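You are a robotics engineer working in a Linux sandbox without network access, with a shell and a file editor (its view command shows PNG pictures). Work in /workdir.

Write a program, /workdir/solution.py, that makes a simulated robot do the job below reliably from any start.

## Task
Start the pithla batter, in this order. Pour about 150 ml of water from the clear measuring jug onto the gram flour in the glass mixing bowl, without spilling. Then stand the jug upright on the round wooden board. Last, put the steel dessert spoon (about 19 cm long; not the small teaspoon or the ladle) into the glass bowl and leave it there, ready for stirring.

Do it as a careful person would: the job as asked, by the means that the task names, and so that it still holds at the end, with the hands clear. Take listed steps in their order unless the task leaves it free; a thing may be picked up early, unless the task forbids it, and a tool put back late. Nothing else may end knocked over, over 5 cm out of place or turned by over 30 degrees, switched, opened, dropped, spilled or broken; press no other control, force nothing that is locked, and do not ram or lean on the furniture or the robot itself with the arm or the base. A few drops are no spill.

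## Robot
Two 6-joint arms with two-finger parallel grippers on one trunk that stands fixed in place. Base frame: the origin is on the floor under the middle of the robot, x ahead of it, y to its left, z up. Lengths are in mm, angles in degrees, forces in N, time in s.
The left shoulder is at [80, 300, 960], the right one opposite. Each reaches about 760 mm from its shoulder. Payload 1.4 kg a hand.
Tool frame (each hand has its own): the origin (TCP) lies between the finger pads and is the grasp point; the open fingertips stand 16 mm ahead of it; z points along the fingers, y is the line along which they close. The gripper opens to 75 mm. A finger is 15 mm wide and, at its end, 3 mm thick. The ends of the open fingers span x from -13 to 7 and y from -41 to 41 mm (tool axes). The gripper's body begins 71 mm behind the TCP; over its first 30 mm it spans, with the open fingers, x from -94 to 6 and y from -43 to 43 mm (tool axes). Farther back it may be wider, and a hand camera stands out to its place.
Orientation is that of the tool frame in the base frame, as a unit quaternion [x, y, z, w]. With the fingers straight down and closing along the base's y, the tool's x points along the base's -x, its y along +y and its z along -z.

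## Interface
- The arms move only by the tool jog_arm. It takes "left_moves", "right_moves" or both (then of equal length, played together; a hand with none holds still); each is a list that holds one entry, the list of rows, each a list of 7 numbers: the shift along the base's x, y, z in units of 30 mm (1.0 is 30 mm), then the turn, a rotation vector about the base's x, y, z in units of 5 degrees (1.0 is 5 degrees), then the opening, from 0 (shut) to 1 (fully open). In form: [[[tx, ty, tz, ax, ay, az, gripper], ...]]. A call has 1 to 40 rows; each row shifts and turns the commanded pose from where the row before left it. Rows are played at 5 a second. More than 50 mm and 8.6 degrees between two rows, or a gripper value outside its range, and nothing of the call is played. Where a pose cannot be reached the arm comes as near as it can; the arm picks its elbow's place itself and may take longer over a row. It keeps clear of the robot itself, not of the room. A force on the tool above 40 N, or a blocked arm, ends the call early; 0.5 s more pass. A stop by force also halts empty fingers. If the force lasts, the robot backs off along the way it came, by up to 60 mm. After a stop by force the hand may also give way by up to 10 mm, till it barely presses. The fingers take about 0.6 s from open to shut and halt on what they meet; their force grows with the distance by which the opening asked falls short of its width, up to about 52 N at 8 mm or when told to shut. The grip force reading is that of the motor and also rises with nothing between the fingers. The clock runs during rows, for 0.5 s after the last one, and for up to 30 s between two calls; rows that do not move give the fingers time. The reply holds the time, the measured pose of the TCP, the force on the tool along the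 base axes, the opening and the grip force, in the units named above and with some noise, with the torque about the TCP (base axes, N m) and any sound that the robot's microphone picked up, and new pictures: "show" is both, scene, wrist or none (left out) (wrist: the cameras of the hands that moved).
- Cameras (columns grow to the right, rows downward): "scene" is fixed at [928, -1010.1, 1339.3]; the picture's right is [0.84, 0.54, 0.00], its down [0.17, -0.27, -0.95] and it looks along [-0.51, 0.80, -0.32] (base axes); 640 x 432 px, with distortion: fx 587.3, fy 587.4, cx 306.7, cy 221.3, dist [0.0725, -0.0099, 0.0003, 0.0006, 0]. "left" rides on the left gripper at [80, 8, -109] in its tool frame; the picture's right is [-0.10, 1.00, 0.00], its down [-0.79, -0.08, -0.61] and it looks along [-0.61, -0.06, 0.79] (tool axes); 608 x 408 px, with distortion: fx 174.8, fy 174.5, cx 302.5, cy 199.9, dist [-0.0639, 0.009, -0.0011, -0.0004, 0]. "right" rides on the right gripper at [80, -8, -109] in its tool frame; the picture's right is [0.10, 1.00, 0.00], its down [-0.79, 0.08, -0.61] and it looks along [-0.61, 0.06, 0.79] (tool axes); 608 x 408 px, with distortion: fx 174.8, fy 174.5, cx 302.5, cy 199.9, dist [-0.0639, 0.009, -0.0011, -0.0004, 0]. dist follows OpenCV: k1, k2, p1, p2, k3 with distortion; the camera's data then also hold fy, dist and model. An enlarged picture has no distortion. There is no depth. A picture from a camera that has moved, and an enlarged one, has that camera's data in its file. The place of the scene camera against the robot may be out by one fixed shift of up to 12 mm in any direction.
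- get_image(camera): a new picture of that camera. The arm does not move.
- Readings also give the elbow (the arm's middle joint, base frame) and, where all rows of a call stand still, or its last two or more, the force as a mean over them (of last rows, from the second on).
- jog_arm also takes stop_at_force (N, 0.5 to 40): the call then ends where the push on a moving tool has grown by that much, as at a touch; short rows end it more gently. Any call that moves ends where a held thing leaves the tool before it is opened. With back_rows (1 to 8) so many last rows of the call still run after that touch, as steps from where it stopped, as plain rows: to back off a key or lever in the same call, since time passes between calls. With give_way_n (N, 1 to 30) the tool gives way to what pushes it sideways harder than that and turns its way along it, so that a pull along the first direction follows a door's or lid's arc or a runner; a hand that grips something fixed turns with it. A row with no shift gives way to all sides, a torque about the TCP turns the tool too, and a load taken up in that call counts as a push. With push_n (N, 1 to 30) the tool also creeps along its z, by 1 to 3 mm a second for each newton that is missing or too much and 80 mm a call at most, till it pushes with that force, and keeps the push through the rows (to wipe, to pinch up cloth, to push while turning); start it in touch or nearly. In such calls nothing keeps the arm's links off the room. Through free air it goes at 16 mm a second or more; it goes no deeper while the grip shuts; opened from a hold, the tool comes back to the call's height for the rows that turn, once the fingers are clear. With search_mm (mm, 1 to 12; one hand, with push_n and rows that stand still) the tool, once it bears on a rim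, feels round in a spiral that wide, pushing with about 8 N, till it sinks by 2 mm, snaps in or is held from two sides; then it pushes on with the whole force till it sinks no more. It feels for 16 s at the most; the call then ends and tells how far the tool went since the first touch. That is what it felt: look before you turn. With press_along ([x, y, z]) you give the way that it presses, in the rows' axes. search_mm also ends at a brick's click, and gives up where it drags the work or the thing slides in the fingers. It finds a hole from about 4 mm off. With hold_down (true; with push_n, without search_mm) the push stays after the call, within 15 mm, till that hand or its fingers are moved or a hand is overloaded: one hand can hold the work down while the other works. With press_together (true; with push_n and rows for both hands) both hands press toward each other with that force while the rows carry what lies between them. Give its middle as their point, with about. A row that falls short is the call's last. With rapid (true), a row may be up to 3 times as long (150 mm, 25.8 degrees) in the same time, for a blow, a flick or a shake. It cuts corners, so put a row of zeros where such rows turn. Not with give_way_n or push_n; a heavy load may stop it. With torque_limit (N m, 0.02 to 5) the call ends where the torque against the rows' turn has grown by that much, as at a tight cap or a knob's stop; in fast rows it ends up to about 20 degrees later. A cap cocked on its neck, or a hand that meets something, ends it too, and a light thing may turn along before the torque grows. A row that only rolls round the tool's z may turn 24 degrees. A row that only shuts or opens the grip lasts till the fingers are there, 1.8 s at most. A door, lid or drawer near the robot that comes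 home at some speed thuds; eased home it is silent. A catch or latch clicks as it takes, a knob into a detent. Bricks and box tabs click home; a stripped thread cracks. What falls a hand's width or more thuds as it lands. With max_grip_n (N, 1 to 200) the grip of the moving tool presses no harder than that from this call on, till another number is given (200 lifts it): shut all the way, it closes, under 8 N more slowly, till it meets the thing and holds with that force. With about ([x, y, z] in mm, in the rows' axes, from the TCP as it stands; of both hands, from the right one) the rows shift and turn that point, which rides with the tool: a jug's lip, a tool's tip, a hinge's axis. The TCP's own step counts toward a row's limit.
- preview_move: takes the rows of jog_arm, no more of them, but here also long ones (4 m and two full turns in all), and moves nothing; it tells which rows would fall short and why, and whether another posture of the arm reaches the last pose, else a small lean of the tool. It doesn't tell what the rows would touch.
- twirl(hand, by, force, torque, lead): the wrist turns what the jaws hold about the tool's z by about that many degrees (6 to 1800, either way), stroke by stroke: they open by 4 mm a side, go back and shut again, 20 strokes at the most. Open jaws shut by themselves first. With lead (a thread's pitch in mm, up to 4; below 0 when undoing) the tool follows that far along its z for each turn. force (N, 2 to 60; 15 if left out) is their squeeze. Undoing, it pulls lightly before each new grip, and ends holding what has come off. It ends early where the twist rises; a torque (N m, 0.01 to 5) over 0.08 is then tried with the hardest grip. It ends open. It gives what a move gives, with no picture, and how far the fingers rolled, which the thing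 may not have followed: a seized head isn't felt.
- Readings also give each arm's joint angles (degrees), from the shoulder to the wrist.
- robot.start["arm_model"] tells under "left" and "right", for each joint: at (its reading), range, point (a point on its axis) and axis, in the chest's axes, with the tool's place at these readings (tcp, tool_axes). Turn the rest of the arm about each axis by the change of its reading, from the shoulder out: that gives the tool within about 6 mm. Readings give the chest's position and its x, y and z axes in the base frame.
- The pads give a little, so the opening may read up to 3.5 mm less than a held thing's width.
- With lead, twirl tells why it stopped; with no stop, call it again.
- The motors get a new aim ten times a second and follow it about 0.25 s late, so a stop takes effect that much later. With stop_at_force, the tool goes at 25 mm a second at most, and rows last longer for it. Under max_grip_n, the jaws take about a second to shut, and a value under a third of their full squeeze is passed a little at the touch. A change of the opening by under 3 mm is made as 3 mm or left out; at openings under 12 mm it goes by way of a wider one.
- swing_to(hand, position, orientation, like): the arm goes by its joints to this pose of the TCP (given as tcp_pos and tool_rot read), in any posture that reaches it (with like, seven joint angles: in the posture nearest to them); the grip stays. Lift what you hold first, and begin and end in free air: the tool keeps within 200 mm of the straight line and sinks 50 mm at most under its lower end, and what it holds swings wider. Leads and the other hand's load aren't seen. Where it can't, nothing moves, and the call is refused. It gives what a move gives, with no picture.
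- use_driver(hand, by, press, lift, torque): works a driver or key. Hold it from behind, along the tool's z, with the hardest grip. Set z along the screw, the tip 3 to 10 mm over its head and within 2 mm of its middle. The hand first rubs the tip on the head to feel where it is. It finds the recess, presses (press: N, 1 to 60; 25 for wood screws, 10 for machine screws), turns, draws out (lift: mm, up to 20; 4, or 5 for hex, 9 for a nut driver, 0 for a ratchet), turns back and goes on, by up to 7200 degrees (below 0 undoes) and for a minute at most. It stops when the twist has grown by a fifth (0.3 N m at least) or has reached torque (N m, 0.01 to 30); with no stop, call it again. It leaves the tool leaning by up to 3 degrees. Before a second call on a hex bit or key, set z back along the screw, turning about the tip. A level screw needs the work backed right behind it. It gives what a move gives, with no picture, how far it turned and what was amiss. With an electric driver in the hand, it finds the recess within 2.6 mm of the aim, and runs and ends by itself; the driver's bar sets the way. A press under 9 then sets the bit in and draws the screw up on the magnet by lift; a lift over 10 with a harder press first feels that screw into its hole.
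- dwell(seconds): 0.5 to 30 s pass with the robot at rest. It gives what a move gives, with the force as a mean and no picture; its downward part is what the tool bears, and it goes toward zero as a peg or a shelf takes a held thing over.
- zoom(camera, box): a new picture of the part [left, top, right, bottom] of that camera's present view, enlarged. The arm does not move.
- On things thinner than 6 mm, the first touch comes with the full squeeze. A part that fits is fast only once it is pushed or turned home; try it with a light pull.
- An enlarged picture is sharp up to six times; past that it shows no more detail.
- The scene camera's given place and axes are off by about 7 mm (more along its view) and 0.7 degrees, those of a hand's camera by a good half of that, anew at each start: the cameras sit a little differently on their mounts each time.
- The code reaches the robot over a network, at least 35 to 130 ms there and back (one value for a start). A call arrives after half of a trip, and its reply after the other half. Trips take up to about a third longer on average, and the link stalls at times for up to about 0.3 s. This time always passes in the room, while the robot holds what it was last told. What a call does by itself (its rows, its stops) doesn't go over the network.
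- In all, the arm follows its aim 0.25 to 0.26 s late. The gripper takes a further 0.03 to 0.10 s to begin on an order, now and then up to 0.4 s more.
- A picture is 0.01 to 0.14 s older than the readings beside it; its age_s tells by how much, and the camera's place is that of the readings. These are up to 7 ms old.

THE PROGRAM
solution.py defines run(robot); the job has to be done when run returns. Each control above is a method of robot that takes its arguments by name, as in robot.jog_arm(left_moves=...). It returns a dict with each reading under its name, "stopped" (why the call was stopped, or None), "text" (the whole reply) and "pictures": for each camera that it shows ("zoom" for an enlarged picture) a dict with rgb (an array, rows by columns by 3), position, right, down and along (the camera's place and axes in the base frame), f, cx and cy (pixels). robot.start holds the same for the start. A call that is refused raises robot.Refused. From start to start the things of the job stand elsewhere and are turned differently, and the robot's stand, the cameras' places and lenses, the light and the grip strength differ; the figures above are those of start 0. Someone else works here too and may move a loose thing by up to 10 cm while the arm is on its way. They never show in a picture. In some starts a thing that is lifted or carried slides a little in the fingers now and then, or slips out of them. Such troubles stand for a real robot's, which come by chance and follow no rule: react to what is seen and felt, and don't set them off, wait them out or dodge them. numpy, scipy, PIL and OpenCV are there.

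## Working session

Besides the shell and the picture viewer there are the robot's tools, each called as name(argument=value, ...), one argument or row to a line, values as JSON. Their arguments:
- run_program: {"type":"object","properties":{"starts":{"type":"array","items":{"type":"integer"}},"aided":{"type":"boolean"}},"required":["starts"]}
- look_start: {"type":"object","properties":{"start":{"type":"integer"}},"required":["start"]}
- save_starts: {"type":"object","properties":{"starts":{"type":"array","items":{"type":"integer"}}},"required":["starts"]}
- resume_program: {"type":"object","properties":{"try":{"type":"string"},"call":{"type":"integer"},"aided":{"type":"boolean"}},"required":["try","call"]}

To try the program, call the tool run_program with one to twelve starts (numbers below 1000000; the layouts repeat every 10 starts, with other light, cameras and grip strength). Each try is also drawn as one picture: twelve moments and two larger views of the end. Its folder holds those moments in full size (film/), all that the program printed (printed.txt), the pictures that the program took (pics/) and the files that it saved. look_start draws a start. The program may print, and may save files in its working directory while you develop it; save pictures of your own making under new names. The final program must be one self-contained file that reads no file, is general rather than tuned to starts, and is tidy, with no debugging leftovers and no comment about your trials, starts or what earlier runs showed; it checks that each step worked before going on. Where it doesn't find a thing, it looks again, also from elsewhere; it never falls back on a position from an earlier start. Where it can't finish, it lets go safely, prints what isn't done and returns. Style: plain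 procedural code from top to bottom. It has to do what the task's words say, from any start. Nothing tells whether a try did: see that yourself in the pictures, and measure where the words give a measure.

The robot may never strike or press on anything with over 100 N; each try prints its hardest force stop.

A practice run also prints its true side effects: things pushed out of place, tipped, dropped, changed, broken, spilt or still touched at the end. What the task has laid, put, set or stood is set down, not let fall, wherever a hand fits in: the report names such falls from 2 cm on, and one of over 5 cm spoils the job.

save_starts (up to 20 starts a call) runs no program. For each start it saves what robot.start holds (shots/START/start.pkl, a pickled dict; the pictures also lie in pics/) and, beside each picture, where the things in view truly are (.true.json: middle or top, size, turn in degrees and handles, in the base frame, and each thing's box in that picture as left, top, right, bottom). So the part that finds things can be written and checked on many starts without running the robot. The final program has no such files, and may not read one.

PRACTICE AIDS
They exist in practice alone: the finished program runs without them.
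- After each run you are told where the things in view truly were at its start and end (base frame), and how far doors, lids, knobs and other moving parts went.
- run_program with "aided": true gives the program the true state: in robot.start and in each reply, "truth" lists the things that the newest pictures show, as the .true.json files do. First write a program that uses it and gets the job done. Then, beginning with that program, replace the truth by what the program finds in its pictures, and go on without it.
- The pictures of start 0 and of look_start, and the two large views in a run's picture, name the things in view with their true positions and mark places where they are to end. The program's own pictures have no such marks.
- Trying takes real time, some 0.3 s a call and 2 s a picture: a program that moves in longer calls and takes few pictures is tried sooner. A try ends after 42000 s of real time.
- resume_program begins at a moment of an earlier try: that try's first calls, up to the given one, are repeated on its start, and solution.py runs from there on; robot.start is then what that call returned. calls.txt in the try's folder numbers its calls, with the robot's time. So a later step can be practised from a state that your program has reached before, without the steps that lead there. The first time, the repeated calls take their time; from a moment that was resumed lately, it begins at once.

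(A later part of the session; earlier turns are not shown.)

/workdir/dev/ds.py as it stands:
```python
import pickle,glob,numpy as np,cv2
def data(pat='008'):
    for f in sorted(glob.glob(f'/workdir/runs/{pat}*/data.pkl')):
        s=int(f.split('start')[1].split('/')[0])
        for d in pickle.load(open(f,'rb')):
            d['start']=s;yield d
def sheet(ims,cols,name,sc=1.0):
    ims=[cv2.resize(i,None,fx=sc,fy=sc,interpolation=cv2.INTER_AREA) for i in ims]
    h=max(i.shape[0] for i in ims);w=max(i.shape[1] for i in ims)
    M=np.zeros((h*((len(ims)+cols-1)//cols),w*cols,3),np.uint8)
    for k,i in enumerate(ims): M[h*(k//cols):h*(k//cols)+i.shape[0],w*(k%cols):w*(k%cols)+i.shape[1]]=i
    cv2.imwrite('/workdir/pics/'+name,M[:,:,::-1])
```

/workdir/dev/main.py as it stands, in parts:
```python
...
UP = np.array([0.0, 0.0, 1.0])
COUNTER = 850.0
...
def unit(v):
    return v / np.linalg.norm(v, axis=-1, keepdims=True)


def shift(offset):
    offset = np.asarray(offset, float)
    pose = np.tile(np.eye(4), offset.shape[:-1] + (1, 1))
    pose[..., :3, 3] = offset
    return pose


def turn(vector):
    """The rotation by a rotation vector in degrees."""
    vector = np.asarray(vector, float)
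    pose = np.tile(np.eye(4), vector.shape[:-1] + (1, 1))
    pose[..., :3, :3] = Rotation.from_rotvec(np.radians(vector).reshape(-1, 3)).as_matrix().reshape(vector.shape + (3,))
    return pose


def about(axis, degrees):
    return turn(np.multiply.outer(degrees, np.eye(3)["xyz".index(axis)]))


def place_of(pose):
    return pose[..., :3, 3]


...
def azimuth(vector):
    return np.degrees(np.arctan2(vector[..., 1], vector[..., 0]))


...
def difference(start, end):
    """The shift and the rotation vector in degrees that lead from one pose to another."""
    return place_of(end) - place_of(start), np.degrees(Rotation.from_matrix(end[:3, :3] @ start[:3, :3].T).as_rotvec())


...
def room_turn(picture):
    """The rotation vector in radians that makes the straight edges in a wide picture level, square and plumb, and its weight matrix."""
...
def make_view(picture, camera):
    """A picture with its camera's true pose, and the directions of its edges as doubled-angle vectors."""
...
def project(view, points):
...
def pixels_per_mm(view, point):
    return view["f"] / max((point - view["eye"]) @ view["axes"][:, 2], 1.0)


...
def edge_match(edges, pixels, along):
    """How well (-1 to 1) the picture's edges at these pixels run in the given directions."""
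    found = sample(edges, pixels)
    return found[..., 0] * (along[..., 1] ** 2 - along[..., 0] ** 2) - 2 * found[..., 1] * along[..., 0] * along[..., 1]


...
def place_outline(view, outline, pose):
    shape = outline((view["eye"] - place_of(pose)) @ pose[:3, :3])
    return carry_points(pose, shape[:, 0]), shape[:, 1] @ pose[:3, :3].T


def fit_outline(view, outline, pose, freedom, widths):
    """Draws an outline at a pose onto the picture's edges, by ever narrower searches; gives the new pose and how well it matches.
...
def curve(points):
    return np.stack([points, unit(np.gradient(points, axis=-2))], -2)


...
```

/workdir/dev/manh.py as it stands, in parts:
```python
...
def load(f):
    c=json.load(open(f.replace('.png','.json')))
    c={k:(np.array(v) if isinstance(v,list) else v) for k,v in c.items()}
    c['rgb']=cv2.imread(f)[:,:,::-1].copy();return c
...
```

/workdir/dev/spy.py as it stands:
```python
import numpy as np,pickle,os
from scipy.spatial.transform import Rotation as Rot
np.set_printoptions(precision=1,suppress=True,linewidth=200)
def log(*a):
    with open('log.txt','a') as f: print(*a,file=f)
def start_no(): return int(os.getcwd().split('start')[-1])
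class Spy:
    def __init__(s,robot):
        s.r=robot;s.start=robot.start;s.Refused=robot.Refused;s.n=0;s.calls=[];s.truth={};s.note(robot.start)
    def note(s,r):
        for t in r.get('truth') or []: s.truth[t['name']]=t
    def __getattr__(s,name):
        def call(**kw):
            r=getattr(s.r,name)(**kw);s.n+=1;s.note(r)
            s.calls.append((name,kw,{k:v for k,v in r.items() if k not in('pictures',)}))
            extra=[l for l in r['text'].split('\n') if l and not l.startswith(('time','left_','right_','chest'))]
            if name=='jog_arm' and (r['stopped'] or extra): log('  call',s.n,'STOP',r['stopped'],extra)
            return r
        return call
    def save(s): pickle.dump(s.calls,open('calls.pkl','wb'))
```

```bash
cd /workdir; cat runs/010_start38/log.txt | cut -c1-150; python3 - <<'E'
import pickle,numpy as np,cv2
M=np.full((3*260,6*260,3),255,np.uint8)
for s,col in ((38,(200,0,0)),(48,(0,0,220))):
  D=pickle.load(open(f'runs/010_start{s}/fr.pkl','rb'))
  for i,(k,d) in enumerate(D.items()):
    sg=np.array([1,-1,1,1,1,1])
    for j in range(6):
        x=d[:,0];y=d[:,1+j]*sg[j]
        cv2.rectangle(M,(j*260,i*260),(j*260+259,i*260+259),(0,0,0));cv2.line(M,(j*260+10,i*260+250),(j*260+250,i*260+10),(200,200,200))
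        P=np.c_[j*260+130+x*20,i*260+130-y*20].astype(np.int32);cv2.polylines(M,[P],False,col,1,cv2.LINE_AA)
    down=d[24:36];up=d[42:48]
    print(s,k,'band',np.round(((down[:,1:7]*sg-down[:,:1]).mean(0)-(up[:,1:7]*sg-up[:,:1]).mean(0)),1))
cv2.imwrite('pics/m.png',M)
E
```

```text
  call 1 STOP None ["right joints allow a turn about the tool's z of: [120.0, -120.0]"]
  call 2 STOP None ["right joints allow a turn about the tool's z of: [110.0, -130.0]"]
  call 3 STOP None ["right joints allow a turn about the tool's z of: [110.0, -130.0]"]
  call 4 STOP None ["right joints allow a turn about the tool's z of: [110.0, -130.0]"]
  call 5 STOP None ["right joints allow a turn about the tool's z of: [110.0, -130.0]"]
  call 6 STOP None ["right joints allow a turn about the tool's z of: [110.0, -130.0]"]
  call 7 STOP None ["right joints allow a turn about the tool's z of: [110.0, -130.0]"]
  call 8 STOP None ["right joints allow a turn about the tool's z of: [110.0, -130.0]"]
  call 9 STOP None ["right joints allow a turn about the tool's z of: [110.0, -130.0]"]
  call 10 STOP None ["right joints allow a turn about the tool's z of: [110.0, -130.0]"]
  call 11 STOP None ["right joints allow a turn about the tool's z of: [110.0, -140.0]"]
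  call 12 STOP None ["right joints allow a turn about the tool's z of: [110.0, -140.0]"]
  call 13 STOP None ["right joints allow a turn about the tool's z of: [110.0, -140.0]"]
  call 14 STOP None ["right joints allow a turn about the tool's z of: [100.0, -140.0]"]
  call 15 STOP None ["right joints allow a turn about the tool's z of: [100.0, -140.0]"]
  call 16 STOP None ["right joints allow a turn about the tool's z of: [100.0, -140.0]"]
  call 17 STOP None ["right joints allow a turn about the tool's z of: [110.0, -140.0]"]
  call 18 STOP None ["right joints allow a turn about the tool's z of: [110.0, -140.0]"]
  call 19 STOP None ["right joints allow a turn about the tool's z of: [110.0, -140.0]"]
  call 20 STOP None ["right joints allow a turn about the tool's z of: [110.0, -130.0]"]
  call 21 STOP None ["right joints allow a turn about the tool's z of: [110.0, -130.0]"]
  call 22 STOP None ["right joints allow a turn about the tool's z of: [110.0, -130.0]"]
  call 23 STOP None ["right joints allow a turn about the tool's z of: [110.0, -130.0]"]
  call 24 STOP None ["right joints allow a turn about the tool's z of: [110.0, -130.0]"]
  call 25 STOP None ["right joints allow a turn about the tool's z of: [110.0, -130.0]"]
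  call 26 STOP None ["right joints allow a turn about the tool's z of: [110.0, -130.0]"]
  call 27 STOP None ["right joints allow a turn about the tool's z of: [110.0, -130.0]"]
  call 28 STOP None ["right joints allow a turn about the tool's z of: [110.0, -130.0]"]
  call 29 STOP None ["right joints allow a turn about the tool's z of: [110.0, -130.0]"]
  call 30 STOP None ["right joints allow a turn about the tool's z of: [110.0, -130.0]"]
  call 31 STOP None ["right joints allow a turn about the tool's z of: [110.0, -130.0]"]
  call 32 STOP None ["right joints allow a turn about the tool's z of: [110.0, -130.0]"]
  call 33 STOP None ["right joints allow a turn about the tool's z of: [110.0, -130.0]"]
  call 34 STOP None ["right joints allow a turn about the tool's z of: [110.0, -120.0]"]
  call 35 STOP None ["right joints allow a turn about the tool's z of: [110.0, -120.0]"]
  call 36 STOP None ["right joints allow a turn about the tool's z of: [110.0, -120.0]"]
  call 37 STOP None ["right joints allow a turn about the tool's z of: [110.0, -120.0]"]
  call 38 STOP None ["right joints allow a turn about the tool's z of: [110.0, -120.0]"]
  call 39 STOP None ["right joints allow a turn about the tool's z of: [110.0, -120.0]"]
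  call 40 STOP None ["right joints allow a turn about the tool's z of: [110.0, -120.0]"]
  call 41 STOP None ["right joints allow a turn about the tool's z of: [110.0, -120.0]"]
  call 42 STOP None ["right joints allow a turn about the tool's z of: [110.0, -120.0]"]
  call 43 STOP None ["right joints allow a turn about the tool's z of: [110.0, -120.0]"]
  call 44 STOP None ["right joints allow a turn about the tool's z of: [110.0, -120.0]"]
  call 45 STOP None ["right joints allow a turn about the tool's z of: [110.0, -130.0]"]
  call 46 STOP None ["right joints allow a turn about the tool's z of: [110.0, -130.0]"]
  call 47 STOP None ["right joints allow a turn about the tool's z of: [110.0, -130.0]"]
  call 48 STOP None ["right joints allow a turn about the tool's z of: [110.0, -130.0]"]
  call 49 STOP None ["right joints allow a turn about the tool's z of: [110.0, -130.0]"]
  call 50 STOP None ["right joints allow a turn about the tool's z of: [110.0, -130.0]"]
  call 51 STOP None ["right joints allow a turn about the tool's z of: [110.0, -130.0]"]
  call 52 STOP None ["left joints allow a turn about the tool's z of: [120.0, -120.0]"]
  call 53 STOP None ["left joints allow a turn about the tool's z of: [130.0, -110.0]"]
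  call 54 STOP None ["left joints allow a turn about the tool's z of: [130.0, -110.0]"]
  call 55 STOP None ["left joints allow a turn about the tool's z of: [130.0, -110.0]"]
  call 56 STOP None ["left joints allow a turn about the tool's z of: [130.0, -110.0]"]
  call 57 STOP None ["left joints allow a turn about the tool's z of: [130.0, -110.0]"]
  call 58 STOP None ["left joints allow a turn about the tool's z of: [130.0, -110.0]"]
  call 59 STOP None ["left joints allow a turn about the tool's z of: [130.0, -110.0]"]
  call 60 STOP None ["left joints allow a turn about the tool's z of: [130.0, -110.0]"]
  call 61 STOP None ["left joints allow a turn about the tool's z of: [140.0, -110.0]"]
  call 62 STOP None ["left joints allow a turn about the tool's z of: [140.0, -110.0]"]
  call 63 STOP None ["left joints allow a turn about the tool's z of: [140.0, -100.0]"]
  call 64 STOP None ["left joints allow a turn about the tool's z of: [140.0, -100.0]"]
  call 65 STOP None ["left joints allow a turn about the tool's z of: [140.0, -100.0]"]
  call 66 STOP None ["left joints allow a turn about the tool's z of: [140.0, -100.0]"]
  call 67 STOP None ["left joints allow a turn about the tool's z of: [140.0, -100.0]"]
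  call 68 STOP None ["left joints allow a turn about the tool's z of: [140.0, -100.0]"]
  call 69 STOP None ["left joints allow a turn about the tool's z of: [140.0, -110.0]"]
  call 70 STOP None ["left joints allow a turn about the tool's z of: [140.0, -110.0]"]
  call 71 STOP None ["left joints allow a turn about the tool's z of: [140.0, -110.0]"]
  call 72 STOP None ["left joints allow a turn about the tool's z of: [130.0, -110.0]"]
  call 73 STOP None ["left joints allow a turn about the tool's z of: [130.0, -110.0]"]
  call 74 STOP None ["left joints allow a turn about the tool's z of: [130.0, -110.0]"]
  call 75 STOP None ["left joints allow a turn about the tool's z of: [130.0, -110.0]"]
  call 76 STOP None ["left joints allow a turn about the tool's z of: [130.0, -110.0]"]
  call 77 STOP None ["left joints allow a turn about the tool's z of: [130.0, -110.0]"]
  call 78 STOP None ["left joints allow a turn about the tool's z of: [130.0, -110.0]"]
  call 79 STOP None ["left joints allow a turn about the tool's z of: [130.0, -110.0]"]
  call 80 STOP None ["left joints allow a turn about the tool's z of: [130.0, -110.0]"]
  call 81 STOP None ["left joints allow a turn about the tool's z of: [130.0, -110.0]"]
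  call 82 STOP None ["left joints allow a turn about the tool's z of: [130.0, -110.0]"]
  call 83 STOP None ["left joints allow a turn about the tool's z of: [130.0, -110.0]"]
  call 84 STOP None ["left joints allow a turn about the tool's z of: [130.0, -110.0]"]
  call 85 STOP None ["left joints allow a turn about the tool's z of: [130.0, -110.0]"]
  call 86 STOP None ["left joints allow a turn about the tool's z of: [120.0, -110.0]"]
  call 87 STOP None ["left joints allow a turn about the tool's z of: [120.0, -110.0]"]
  call 88 STOP None ["left joints allow a turn about the tool's z of: [120.0, -110.0]"]
  call 89 STOP None ["left joints allow a turn about the tool's z of: [120.0, -110.0]"]
  call 90 STOP None ["left joints allow a turn about the tool's z of: [120.0, -110.0]"]
  call 91 STOP None ["left joints allow a turn about the tool's z of: [120.0, -110.0]"]
  call 92 STOP None ["left joints allow a turn about the tool's z of: [120.0, -110.0]"]
  call 93 STOP None ["left joints allow a turn about the tool's z of: [120.0, -110.0]"]
  call 94 STOP None ["left joints allow a turn about the tool's z of: [120.0, -110.0]"]
  call 95 STOP None ["left joints allow a turn about the tool's z of: [130.0, -110.0]"]
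  call 96 STOP None ["left joints allow a turn about the tool's z of: [130.0, -110.0]"]
  call 97 STOP None ["left joints allow a turn about the tool's z of: [130.0, -110.0]"]
  call 98 STOP None ["left joints allow a turn about the tool's z of: [130.0, -110.0]"]
  call 99 STOP None ["left joints allow a turn about the tool's z of: [130.0, -110.0]"]
  call 100 STOP None ["left joints allow a turn about the tool's z of: [130.0, -110.0]"]
  call 101 STOP None ["left joints allow a turn about the tool's z of: [130.0, -110.0]"]
  call 102 STOP None ["left joints allow a turn about the tool's z of: [130.0, -110.0]"]
  call 103 STOP None ["left joints allow a turn about the tool's z of: [100.0, -150.0]"]
  call 104 STOP None ["right joints allow a turn about the tool's z of: [170.0, -70.0]"]
  call 105 STOP None ["right joints allow a turn about the tool's z of: [170.0, -70.0]"]
  call 106 STOP None ["right joints allow a turn about the tool's z of: [170.0, -70.0]"]
  call 107 STOP None ["right joints allow a turn about the tool's z of: [170.0, -70.0]"]
  call 108 STOP None ["right joints allow a turn about the tool's z of: [170.0, -70.0]"]
  call 109 STOP None ["right joints allow a turn about the tool's z of: [170.0, -70.0]"]
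  call 110 STOP None ["right joints allow a turn about the tool's z of: [160.0, -70.0]"]
  call 111 STOP None ["right joints allow a turn about the tool's z of: [160.0, -70.0]"]
w 5.5
  call 112 STOP None ["right joints allow a turn about the tool's z of: [0.0, -70.0]"]
  call 113 STOP None ["right joints allow a turn about the tool's z of: [0.0, -70.0]"]
  call 114 STOP None ["right joints allow a turn about the tool's z of: [0.0, -70.0]"]
  call 115 STOP None ["right joints allow a turn about the tool's z of: [0.0, -70.0]"]
  call 116 STOP None ["right joints allow a turn about the tool's z of: [0.0, -70.0]"]
  call 117 STOP None ['right hand out of reach, approached as far as the arm can: row 1 (row 1: joint 4 at its end (1 is at the shoulder); short by 4.
  call 118 STOP None ["right joints allow a turn about the tool's z of: [0.0, -70.0]"]
  call 119 STOP None ["right joints allow a turn about the tool's z of: [0.0, -70.0]"]
  call 120 STOP None ["right joints allow a turn about the tool's z of: [0.0, -70.0]"]
  call 121 STOP None ["right joints allow a turn about the tool's z of: [0.0, -70.0]"]
  call 122 STOP None ["right joints allow a turn about the tool's z of: [0.0, -70.0]"]
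  call 123 STOP None ["right joints allow a turn about the tool's z of: [0.0, -70.0]"]
  call 124 STOP None ['right hand out of reach, approached as far as the arm can: row 1 (row 1: joint 4 at its end (1 is at the shoulder); short by 4.
  call 125 STOP None ["right joints allow a turn about the tool's z of: [10.0, -70.0]"]
  call 126 STOP None ["right joints allow a turn about the tool's z of: [10.0, -70.0]"]
  call 127 STOP None ["right joints allow a turn about the tool's z of: [10.0, -70.0]"]
  call 128 STOP None ["right joints allow a turn about the tool's z of: [10.0, -70.0]"]
  call 129 STOP None ["right joints allow a turn about the tool's z of: [20.0, -70.0]"]
  call 130 STOP None ["right joints allow a turn about the tool's z of: [20.0, -70.0]"]
  call 131 STOP None ["right joints allow a turn about the tool's z of: [20.0, -70.0]"]
  call 132 STOP None ["right joints allow a turn about the tool's z of: [20.0, -70.0]"]
  call 133 STOP None ["right joints allow a turn about the tool's z of: [20.0, -70.0]"]
  call 134 STOP None ["right joints allow a turn about the tool's z of: [20.0, -70.0]"]
  call 135 STOP None ["right joints allow a turn about the tool's z of: [20.0, -70.0]"]
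  call 136 STOP None ["right joints allow a turn about the tool's z of: [20.0, -70.0]"]
  call 137 STOP None ["right joints allow a turn about the tool's z of: [20.0, -70.0]"]
  call 138 STOP None ["right joints allow a turn about the tool's z of: [20.0, -60.0]"]
  call 139 STOP None ["right joints allow a turn about the tool's z of: [10.0, -60.0]"]
  call 140 STOP None ["right joints allow a turn about the tool's z of: [10.0, -60.0]"]
  call 141 STOP None ["right joints allow a turn about the tool's z of: [10.0, -60.0]"]
  call 142 STOP None ["right joints allow a turn about the tool's z of: [10.0, -60.0]"]
  call 143 STOP None ["right joints allow a turn about the tool's z of: [10.0, -60.0]"]
  call 144 STOP None ["right joints allow a turn about the tool's z of: [10.0, -60.0]"]
  call 145 STOP None ["right joints allow a turn about the tool's z of: [10.0, -60.0]"]
  call 146 STOP None ["right joints allow a turn about the tool's z of: [10.0, -60.0]"]
  call 147 STOP None ["right joints allow a turn about the tool's z of: [10.0, -60.0]"]
  call 148 STOP None ["right joints allow a turn about the tool's z of: [10.0, -60.0]"]
  call 149 STOP None ["right joints allow a turn about the tool's z of: [10.0, -60.0]"]
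  call 150 STOP None ["right joints allow a turn about the tool's z of: [10.0, -60.0]"]
  call 151 STOP None ["right joints allow a turn about the tool's z of: [10.0, -60.0]"]
  call 152 STOP None ["right joints allow a turn about the tool's z of: [10.0, -60.0]"]
  call 153 STOP None ["right joints allow a turn about the tool's z of: [10.0, -60.0]"]
  call 154 STOP None ["right joints allow a turn about the tool's z of: [10.0, -60.0]"]
  call 155 STOP None ["right joints allow a turn about the tool's z of: [10.0, -60.0]"]
  call 156 STOP None ["right joints allow a turn about the tool's z of: [20.0, -60.0]"]
  call 157 STOP None ["right joints allow a turn about the tool's z of: [20.0, -60.0]"]
  call 158 STOP None ["right joints allow a turn about the tool's z of: [20.0, -60.0]"]
  call 159 STOP None ["right joints allow a turn about the tool's z of: [20.0, -70.0]"]
  call 160 STOP None ["right joints allow a turn about the tool's z of: [20.0, -70.0]"]
  call 161 STOP None ["right joints allow a turn about the tool's z of: [160.0, -70.0]"]
  call 162 STOP None ["right joints allow a turn about the tool's z of: [160.0, -70.0]"]
  call 163 STOP None ["right joints allow a turn about the tool's z of: [160.0, -70.0]"]
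  call 164 STOP None ["right joints allow a turn about the tool's z of: [160.0, -70.0]"]
  call 165 STOP None ["right joints allow a turn about the tool's z of: [160.0, -70.0]"]
0 [ 2.  -0.5 20.9] [-0.1 -0.  -0.3] [-1.  -0.4 -3.5] [521.0, -253.0, 943.0]
  call 167 STOP None ["right joints allow a turn about the tool's z of: [160.0, -70.0]"]
1 [ 2.2 -0.7 20.6] [-0.2 -0.1 -0.2] [-0.6 -1.8 -3.5] 
  call 168 STOP None ["right joints allow a turn about the tool's z of: [160.0, -70.0]"]
2 [ 2.2 -0.3 17.8] [-0.2 -0.1 -0.2] [ 2.9 -1.1 -2.4] 
  call 169 STOP None ["right joints allow a turn about the tool's z of: [160.0, -70.0]"]
3 [ 2.  -0.  15.2] [-0.1  0.1 -0.2] [-0.4 -0.5 -3. ] [521.0, -253.0, 937.0]
  call 171 STOP None ["right joints allow a turn about the tool's z of: [160.0, -70.0]"]
4 [ 2.7 -0.2 14.4] [-0.1 -0.1 -0.2] [-1.5 -1.  -2.9] 
  call 172 STOP None ["right joints allow a turn about the tool's z of: [160.0, -70.0]"]
5 [ 2.7 -0.3 13.3] [-0.2 -0.1 -0.2] [ 3.4 -1.9 -1.1] 
  call 173 STOP None ["right joints allow a turn about the tool's z of: [160.0, -70.0]"]
6 [ 2.8 -0.4 11.2] [-0.2 -0.1 -0.2] [ 1.6 -0.4 -2.6] [521.0, -253.0, 933.0]
  call 175 STOP None ["right joints allow a turn about the tool's z of: [160.0, -70.0]"]
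7 [ 2.2 -0.3  8.2] [-0.1  0.1 -0.3] [-0.5 -0.7 -2.1] 
  call 176 STOP None ["right joints allow a turn about the tool's z of: [160.0, -70.0]"]
8 [ 1.8 -0.   5.7] [-0.1  0.1 -0.3] [-0.2 -1.4 -3.3] 
  call 177 STOP None ["right joints allow a turn about the tool's z of: [160.0, -70.0]"]
9 [ 1.7 -0.1  3.5] [-0.1  0.1 -0.3] [ 1.5 -0.8 -3.9] [520.0, -253.0, 926.0]
  call 179 STOP None ["right joints allow a turn about the tool's z of: [160.0, -70.0]"]
10 [ 1.5 -0.   1.1] [-0.1  0.2 -0.3] [ 1.6 -1.1 -2.9] 
  call 180 STOP None ["right joints allow a turn about the tool's z of: [160.0, -70.0]"]
11 [ 1.5 -0.1  1. ] [-0.1  0.2 -0.3] [ 0.3 -0.6 -2.8] 
  call 181 STOP None ["right joints allow a turn about the tool's z of: [160.0, -70.0]"]
12 [ 1.6 -0.1  1. ] [-0.1  0.2 -0.3] [ 1.6 -1.5  0.1] [520.0, -253.0, 923.0]
  call 183 STOP None ["right joints allow a turn about the tool's z of: [160.0, -70.0]"]
13 [ 2.3 -0.4  0.8] [-0.1  0.  -0.5] [ 4.3 -2.1  1.1] 
  call 184 STOP None ["right joints allow a turn about the tool's z of: [160.0, -70.0]"]
14 [ 2.6 -0.9  0.5] [ 0.1  0.1 -0.6] [ 3.5 -1.5  2.4] 
  call 185 STOP None ["right joints allow a turn about the tool's z of: [160.0, -70.0]"]
15 [ 2.  -0.8  0.7] [ 0.  -0.3 -0.6] [ 3.4 -2.8  2.7] [521.0, -253.0, 924.0]
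  call 187 STOP None ["right joints allow a turn about the tool's z of: [160.0, -70.0]"]
16 [ 1.5 -0.7  1.3] [ 0.  -0.6 -0.7] [ 7.7 -2.9  3. ] 
  call 188 STOP None ["right joints allow a turn about the tool's z of: [160.0, -70.0]"]
17 [ 1.6 -1.2  0.9] [ 0.1 -0.5 -0.9] [ 3.5 -2.5  5.2] 
  call 189 STOP None ["right joints allow a turn about the tool's z of: [160.0, -70.0]"]
18 [ 1.5 -1.5  0.7] [ 0.1 -0.6 -0.9] [ 3.7 -3.2  5.6] [521.0, -253.0, 924.0]
  call 191 STOP None ["right joints allow a turn about the tool's z of: [160.0, -70.0]"]
19 [ 1.5 -2.2  0.8] [ 0.4 -0.7 -1. ] [ 4.9 -4.1  6.2] 
  call 192 STOP None ["right joints allow a turn about the tool's z of: [160.0, -70.0]"]
20 [ 1.7 -2.2  0.6] [ 0.5 -0.8 -1.2] [ 4.3 -4.3  8.2] 
  call 193 STOP None ["right joints allow a turn about the tool's z of: [160.0, -70.0]"]
21 [ 1.3 -2.2  0.8] [ 0.4 -1.  -1.3] [ 5.2 -3.5  7. ] [521.0, -254.0, 924.0]
  call 195 STOP None ["right joints allow a turn about the tool's z of: [160.0, -70.0]"]
22 [ 1.1 -2.5  0.7] [ 0.5 -1.2 -1.1] [ 2.8 -4.6  6.5] 
  call 196 STOP None ["right joints allow a turn about the tool's z of: [160.0, -70.0]"]
23 [ 0.9 -2.9  0.6] [ 0.5 -1.4 -1.3] [ 1.7 -3.9  7.8] 
  call 197 STOP None ["right joints allow a turn about the tool's z of: [160.0, -70.0]"]
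24 [ 1.1 -3.2  0.3] [ 0.5 -1.6 -1.4] [ 1.8 -3.8  9.4] [521.0, -254.0, 925.0]
  call 199 STOP None ["right joints allow a turn about the tool's z of: [160.0, -70.0]"]
  call 200 STOP None ["right joints allow a turn about the tool's z of: [170.0, -70.0]"]
38 right band [0.4 0.6 0.3 0.9 0.5 0.7]
38 left band [0.3 0.6 0.3 1.2 0.3 0.6]
38 load band [ 0.5  0.4 -0.4  0.6  1.   0.8]
48 right band [0.4 0.6 0.5 0.8 0.5 0.6]
48 left band [0.5 0.6 0.5 0.7 0.7 0.7]
48 load band [ 0.4  1.6  2.  -0.5  0.8  0.8]
```

View /workdir/pics/m.png

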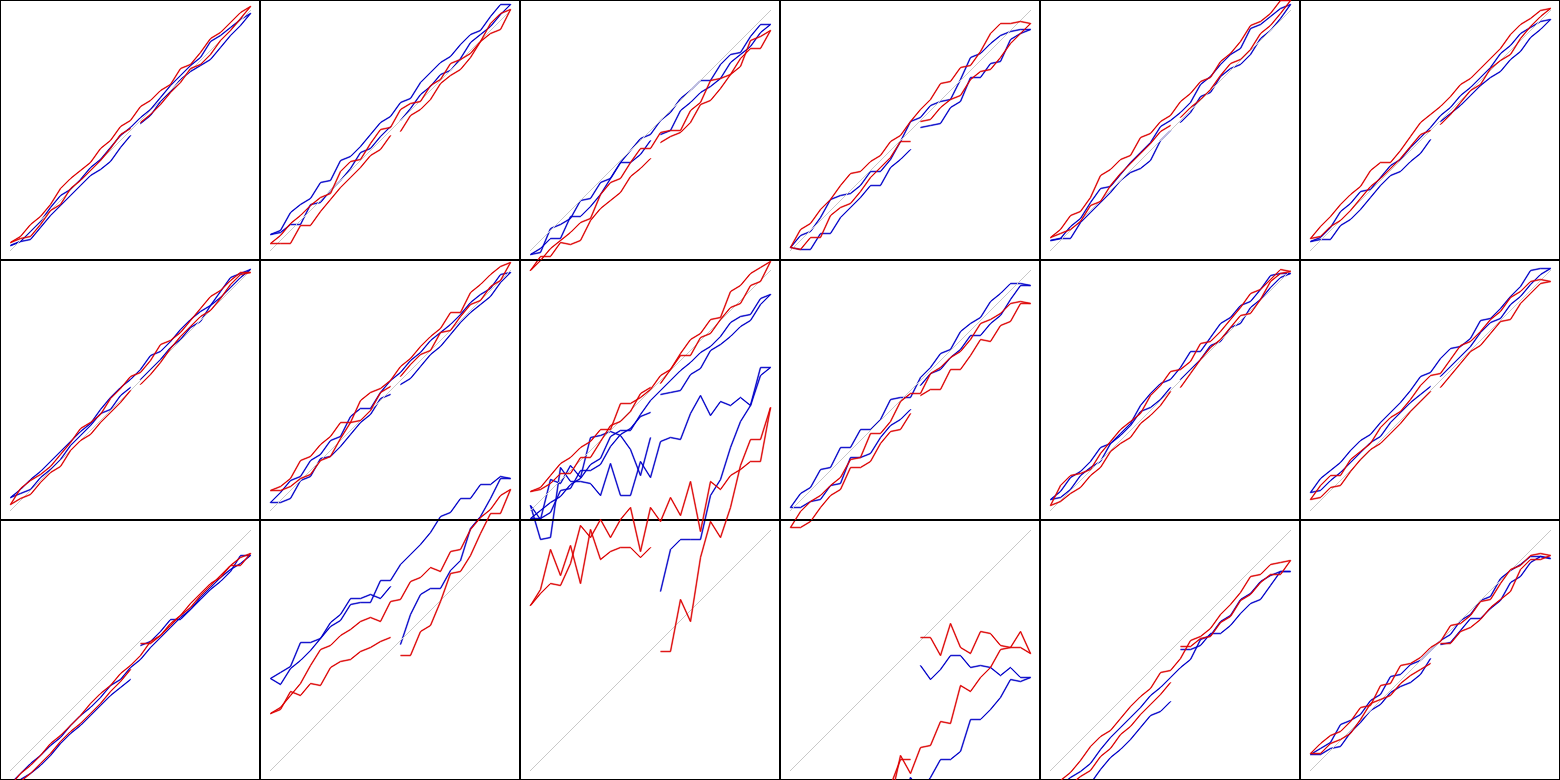

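```bash
cd /workdir; sed -i "s/not l.startswith(('time','left_','right_','chest'))\]/not l.startswith(('time','left_','right_','chest')) and 'joints allow' not in l]/; s/r\['stopped'\],extra)/r['stopped'],str(extra)[:200])/" dev/spy.py; grep -n extra dev/spy.py
cd dev; python3 - <<'E'
from ds import *
D=[d for d in data() if d['tag']=='spoon1']
sheet([d['zooms'][0]['rgb'][::-1,::-1] for d in D],3,'m.png',0.8)
for d in D: print(d['start'],d['truth']['spoon']['centre'],d['truth']['spoon']['yaw'],d['truth']['spoon']['size'],d['wide']['position'])
E
```

```text
16:            extra=[l for l in r['text'].split('\n') if l and not l.startswith(('time','left_','right_','chest')) and 'joints allow' not in l]
17:            if name=='jog_arm' and (r['stopped'] or extra): log('  call',s.n,'STOP',r['stopped'],str(extra)[:200])
20 [522.0, 350.0, 859.0] 158.0 [189.0, 39.0, 18.0] [ 377.8  332.7 1042.7]
21 [586.0, 401.0, 859.0] -46.0 [189.0, 39.0, 18.0] [ 443.8  374.3 1046.7]
22 [494.0, 457.0, 859.0] -129.0 [189.0, 39.0, 18.0] [ 362.8  410.1 1044.9]
23 [476.0, 510.0, 859.0] 130.0 [189.0, 39.0, 18.0] [ 349.5  445.5 1043.1]
24 [407.0, 274.0, 859.0] -1.0 [189.0, 39.0, 18.0] [ 264.9  286.3 1045.5]
25 [479.0, 517.0, 859.0] 81.0 [189.0, 39.0, 18.0] [ 355.5  452.7 1044.1]
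26 [606.0, 358.0, 859.0] -26.0 [189.0, 39.0, 18.0] [ 461.7  344.1 1042.8]
28 [490.0, 102.0, 859.0] 24.0 [189.0, 39.0, 18.0] [ 362.4  160.  1045.7]
29 [447.0, 447.0, 859.0] -60.0 [189.0, 39.0, 18.0] [ 316.2  397.2 1043.1]
```

View /workdir/pics/m.png

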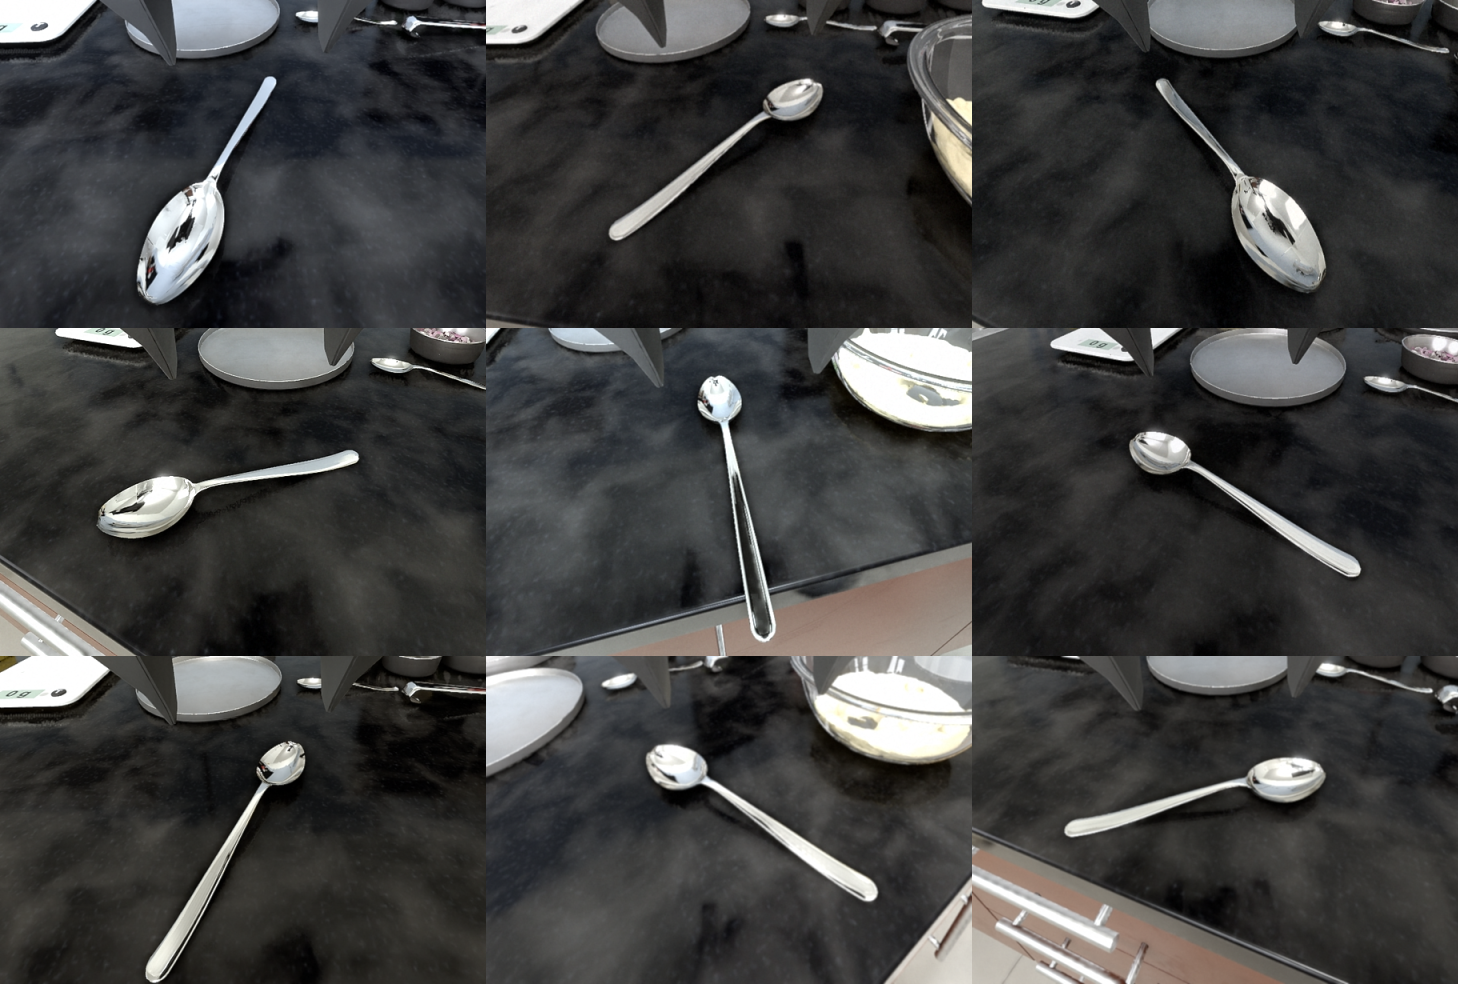

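```bash
cd /workdir/dev; cat > tv.py <<'E'
from main import *
from ds import *
import time,pickle,os
np.set_printoptions(precision=1,suppress=True,linewidth=190)
def views(d):
    c=d['wide'];w,H=room_turn(c);cam=shift(c['position'])@turn(np.degrees(w));cam[:3,:3]=cam[:3,:3]@np.stack([c['right'],c['down'],c['along']],1)
    return [make_view(z,cam) for z in d['zooms']],make_view(c,cam)
def draw(v,outs):
    im=v['rgb'].copy()
    for o,pose in outs:
        for p in project(v,place_outline(v,o,pose)[0]): cv2.circle(im,(int(round(p[0]*8)),int(round(p[1]*8))),9,(0,255,0),-1,cv2.LINE_AA,3)
    return im[::-1,::-1]
def T(d,name):
    t=d['truth'][name];p=shift([*t['centre'][:2],COUNTER])@about('z',t['yaw'])
    return p@shift([-13.5,0,0]) if 'jug' in name else p
E
cat > fitspoon.py <<'E'
from tv import *
X=np.array([-94.5,-93,-89,-80,-65,-50,-35,-20,-5,10,22,30,36,44,54,64,74,83,90,93.5,94.5])
Wd=np.array([0,3.5,6,6.5,6.5,6,5.2,4.4,3.6,3,2.8,4,10,15.5,19,19.5,18,14,8.5,4,0.]);Z=np.interp(X,[-94,0,25,35,94],[3,13,15,13,13])
V=[(views(d)[0][0],T(d,'spoon')) for d in data() if d['tag'] in('spoon0','spoon1')]
def outl(eye):
    s=np.stack([X,Wd,Z],1);return np.concatenate([curve(s),curve(s*[1,-1,1])])
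P=[fit_outline(v,outl,p,(12,12,0.1,0,0,3),(8,6,4,3,2,1.5,1))[0] for v,p in V]
n=len(X)
for it in range(8):
    A=np.zeros((n,2,2));b=np.zeros((n,2));sc=[]
    for k,(v,_) in enumerate(V):
        P[k],s=fit_outline(v,outl,P[k],(4,4,3 if it>3 else .1,0,0,2),(2,1.5,1,.7));sc.append(s)
        pts,tan=place_outline(v,outl,P[k]);px=project(v,pts);al=unit(project(v,pts+tan)-px);no=al[:,::-1]*[-1,1]
        sig=max((2 if it<4 else 1)*pixels_per_mm(v,pts.mean(0)),1.2);off=np.linspace(-3,3,41)*sig
        pr=np.maximum(edge_match(v['edges'],px[:,None]+off[:,None]*no[:,None],al[:,None]),0)**3*np.exp(-.5*(off/sig)**2)
        e=pr@off/(pr.sum(1)+1e-6);w=pr.sum(1)/(pr.sum(1)+2)/sig**2
        sg=np.r_[np.ones(n),-np.ones(n)][:,None]
        J=np.stack([((project(v,pts+sg*P[k][:3,1])-px)*no).sum(1),((project(v,pts+UP)-px)*no).sum(1)],1)
        for i in range(2*n): A[i%n]+=w[i]*np.outer(J[i],J[i]);b[i%n]+=w[i]*J[i]*e[i]
    d=np.linalg.solve(A+np.eye(2)*1.0,b[...,None])[...,0];Wd[1:-1]+=d[1:-1,0];Z+=d[:,1];Z[1:-1]=.5*Z[1:-1]+.25*(Z[2:]+Z[:-2])
print(np.c_[X,Wd,Z].T,np.round(sc,2).tolist());print(np.array([np.r_[(np.linalg.inv(t)@p)[:3,3],difference(t,p)[1][2]] for p,(v,t) in zip(P,V)]).T)
sheet([draw(v,[(outl,p)]) for (v,_),p in zip(V,P)][1::4],3,'m.png',.8)
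E
python3 fitspoon.py
```

```text
[[-94.5 -93.  -89.  -80.  -65.  -50.  -35.  -20.   -5.   10.   22.   30.   36.   44.   54.   64.   74.   83.   90.   93.5  94.5]
 [  0.    3.8   6.1   6.    5.9   5.7   5.1   4.2   3.5   2.8   2.6   3.9   8.8  15.7  19.5  20.3  18.1  14.6   9.8   3.1   0. ]
 [  4.6   4.7   4.6   4.6   5.1   6.5   8.6  10.9  13.1  14.7  15.4  15.1  14.1  13.   12.3  12.1  12.3  12.8  13.1  13.   12.4]] [0.93, 0.93, 0.89, 0.94, 0.93, 0.94, 0.93, 0.92, 0.93, 0.92, 0.91, 0.91, 0.92, 0.9, 0.94, 0.94]
[[ -1.7  -2.3   4.7   0.4   1.    0.4   0.9 -11.   -8.7   2.2   2.8  -0.1  -8.   -5.9 -10.4 -10.9]
 [  0.7   3.1   6.2  -1.   -1.6   1.    1.1  -8.5  -8.8 -10.9 -11.2   2.6  -1.2  -2.5  -3.1  -3. ]
 [ -3.4  -4.5   2.5  -1.8  -0.8   4.1   4.1   0.9  -1.4   1.9   0.9  -1.9   1.   -0.2   1.1   0.1]
 [  0.2  -0.1   1.2   0.1   0.1  -1.3  -1.3   0.1   0.2  -0.5  -0.5   0.4  -0.7  -1.1   0.9   0.9]]
```

View /workdir/pics/m.png

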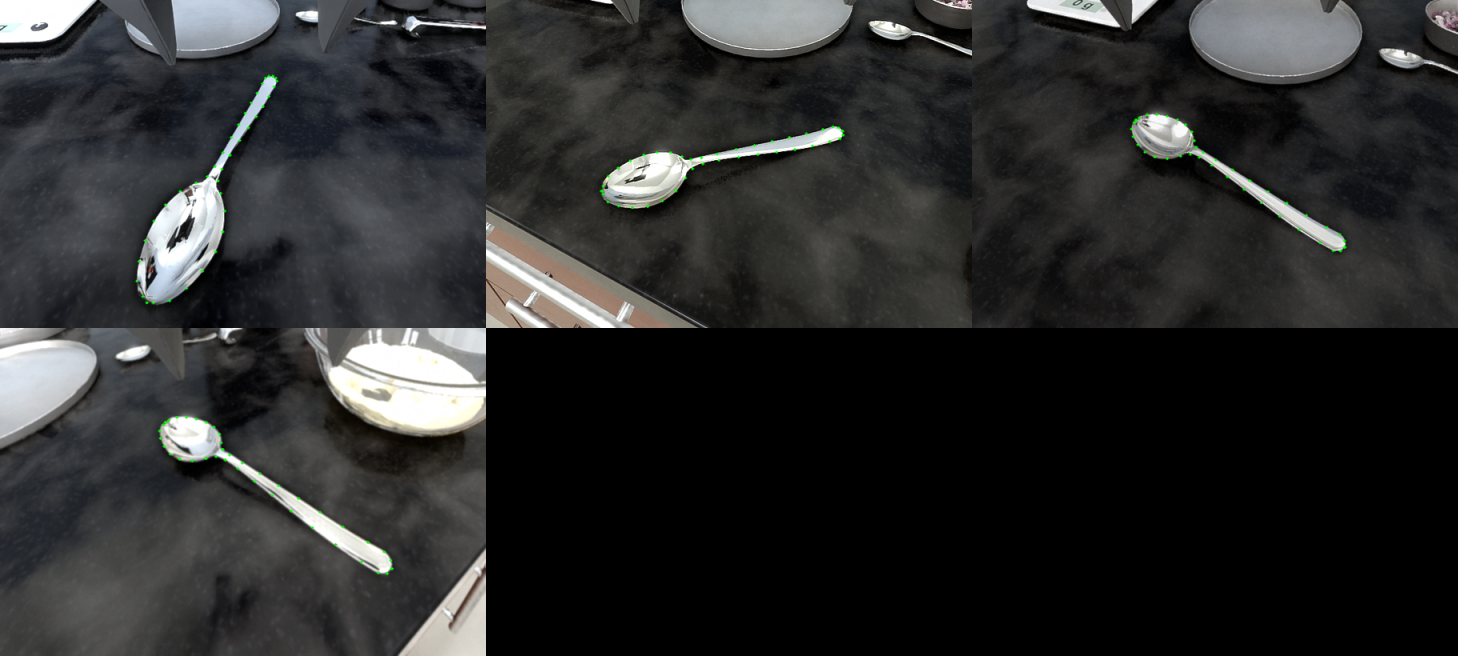

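```bash
cd /workdir/dev; cat > t_bowl0.py <<'E'
from tv import *
def bowl(eye): return np.concatenate([arc(91.0, 78.0), arc(85.0, 79.0)])
def board(eye):
    facing = azimuth(eye)
    return np.concatenate([arc(113.5, 21.0, facing + 80, facing + 280, 36), arc(114.0, 1.0, facing - 70, facing + 70, 20)])
ims=[];im2=[]
for d in data():
    if d['tag']=='bowlL' and d['start'] in(20,22,24,28):
        v=views(d)[0][0];p,s=fit_outline(v,bowl,T(d,'glass mixing bowl'),(12,12,5,.3,.3,0),(6,4,3,2,1.5,1));print(s,place_of(p)-place_of(T(d,'glass mixing bowl')));ims.append(draw(v,[(bowl,p)]))
    if d['tag']=='board' and d['start'] in(20,28):
        v=views(d)[0][0];p,s=fit_outline(v,board,T(d,'round rolling board'),(12,12,5,.3,.3,0),(6,4,3,2,1.5,1));print(s,place_of(p)-place_of(T(d,'round rolling board')));im2.append(draw(v,[(board,p)]))
sheet(ims+im2,3,'m.png',.85)
E
python3 t_bowl0.py
```

```text
0.9939798506952459 [ 0.9 11.4  4.5]
0.7431766753984422 [-0.1 -5.2  2.6]
0.7298739292692265 [-1.5  1.2  4.3]
0.738156781601932 [-11.5 -11.7   2. ]
0.9611082922875199 [-7.8 -2.8  4.5]
```

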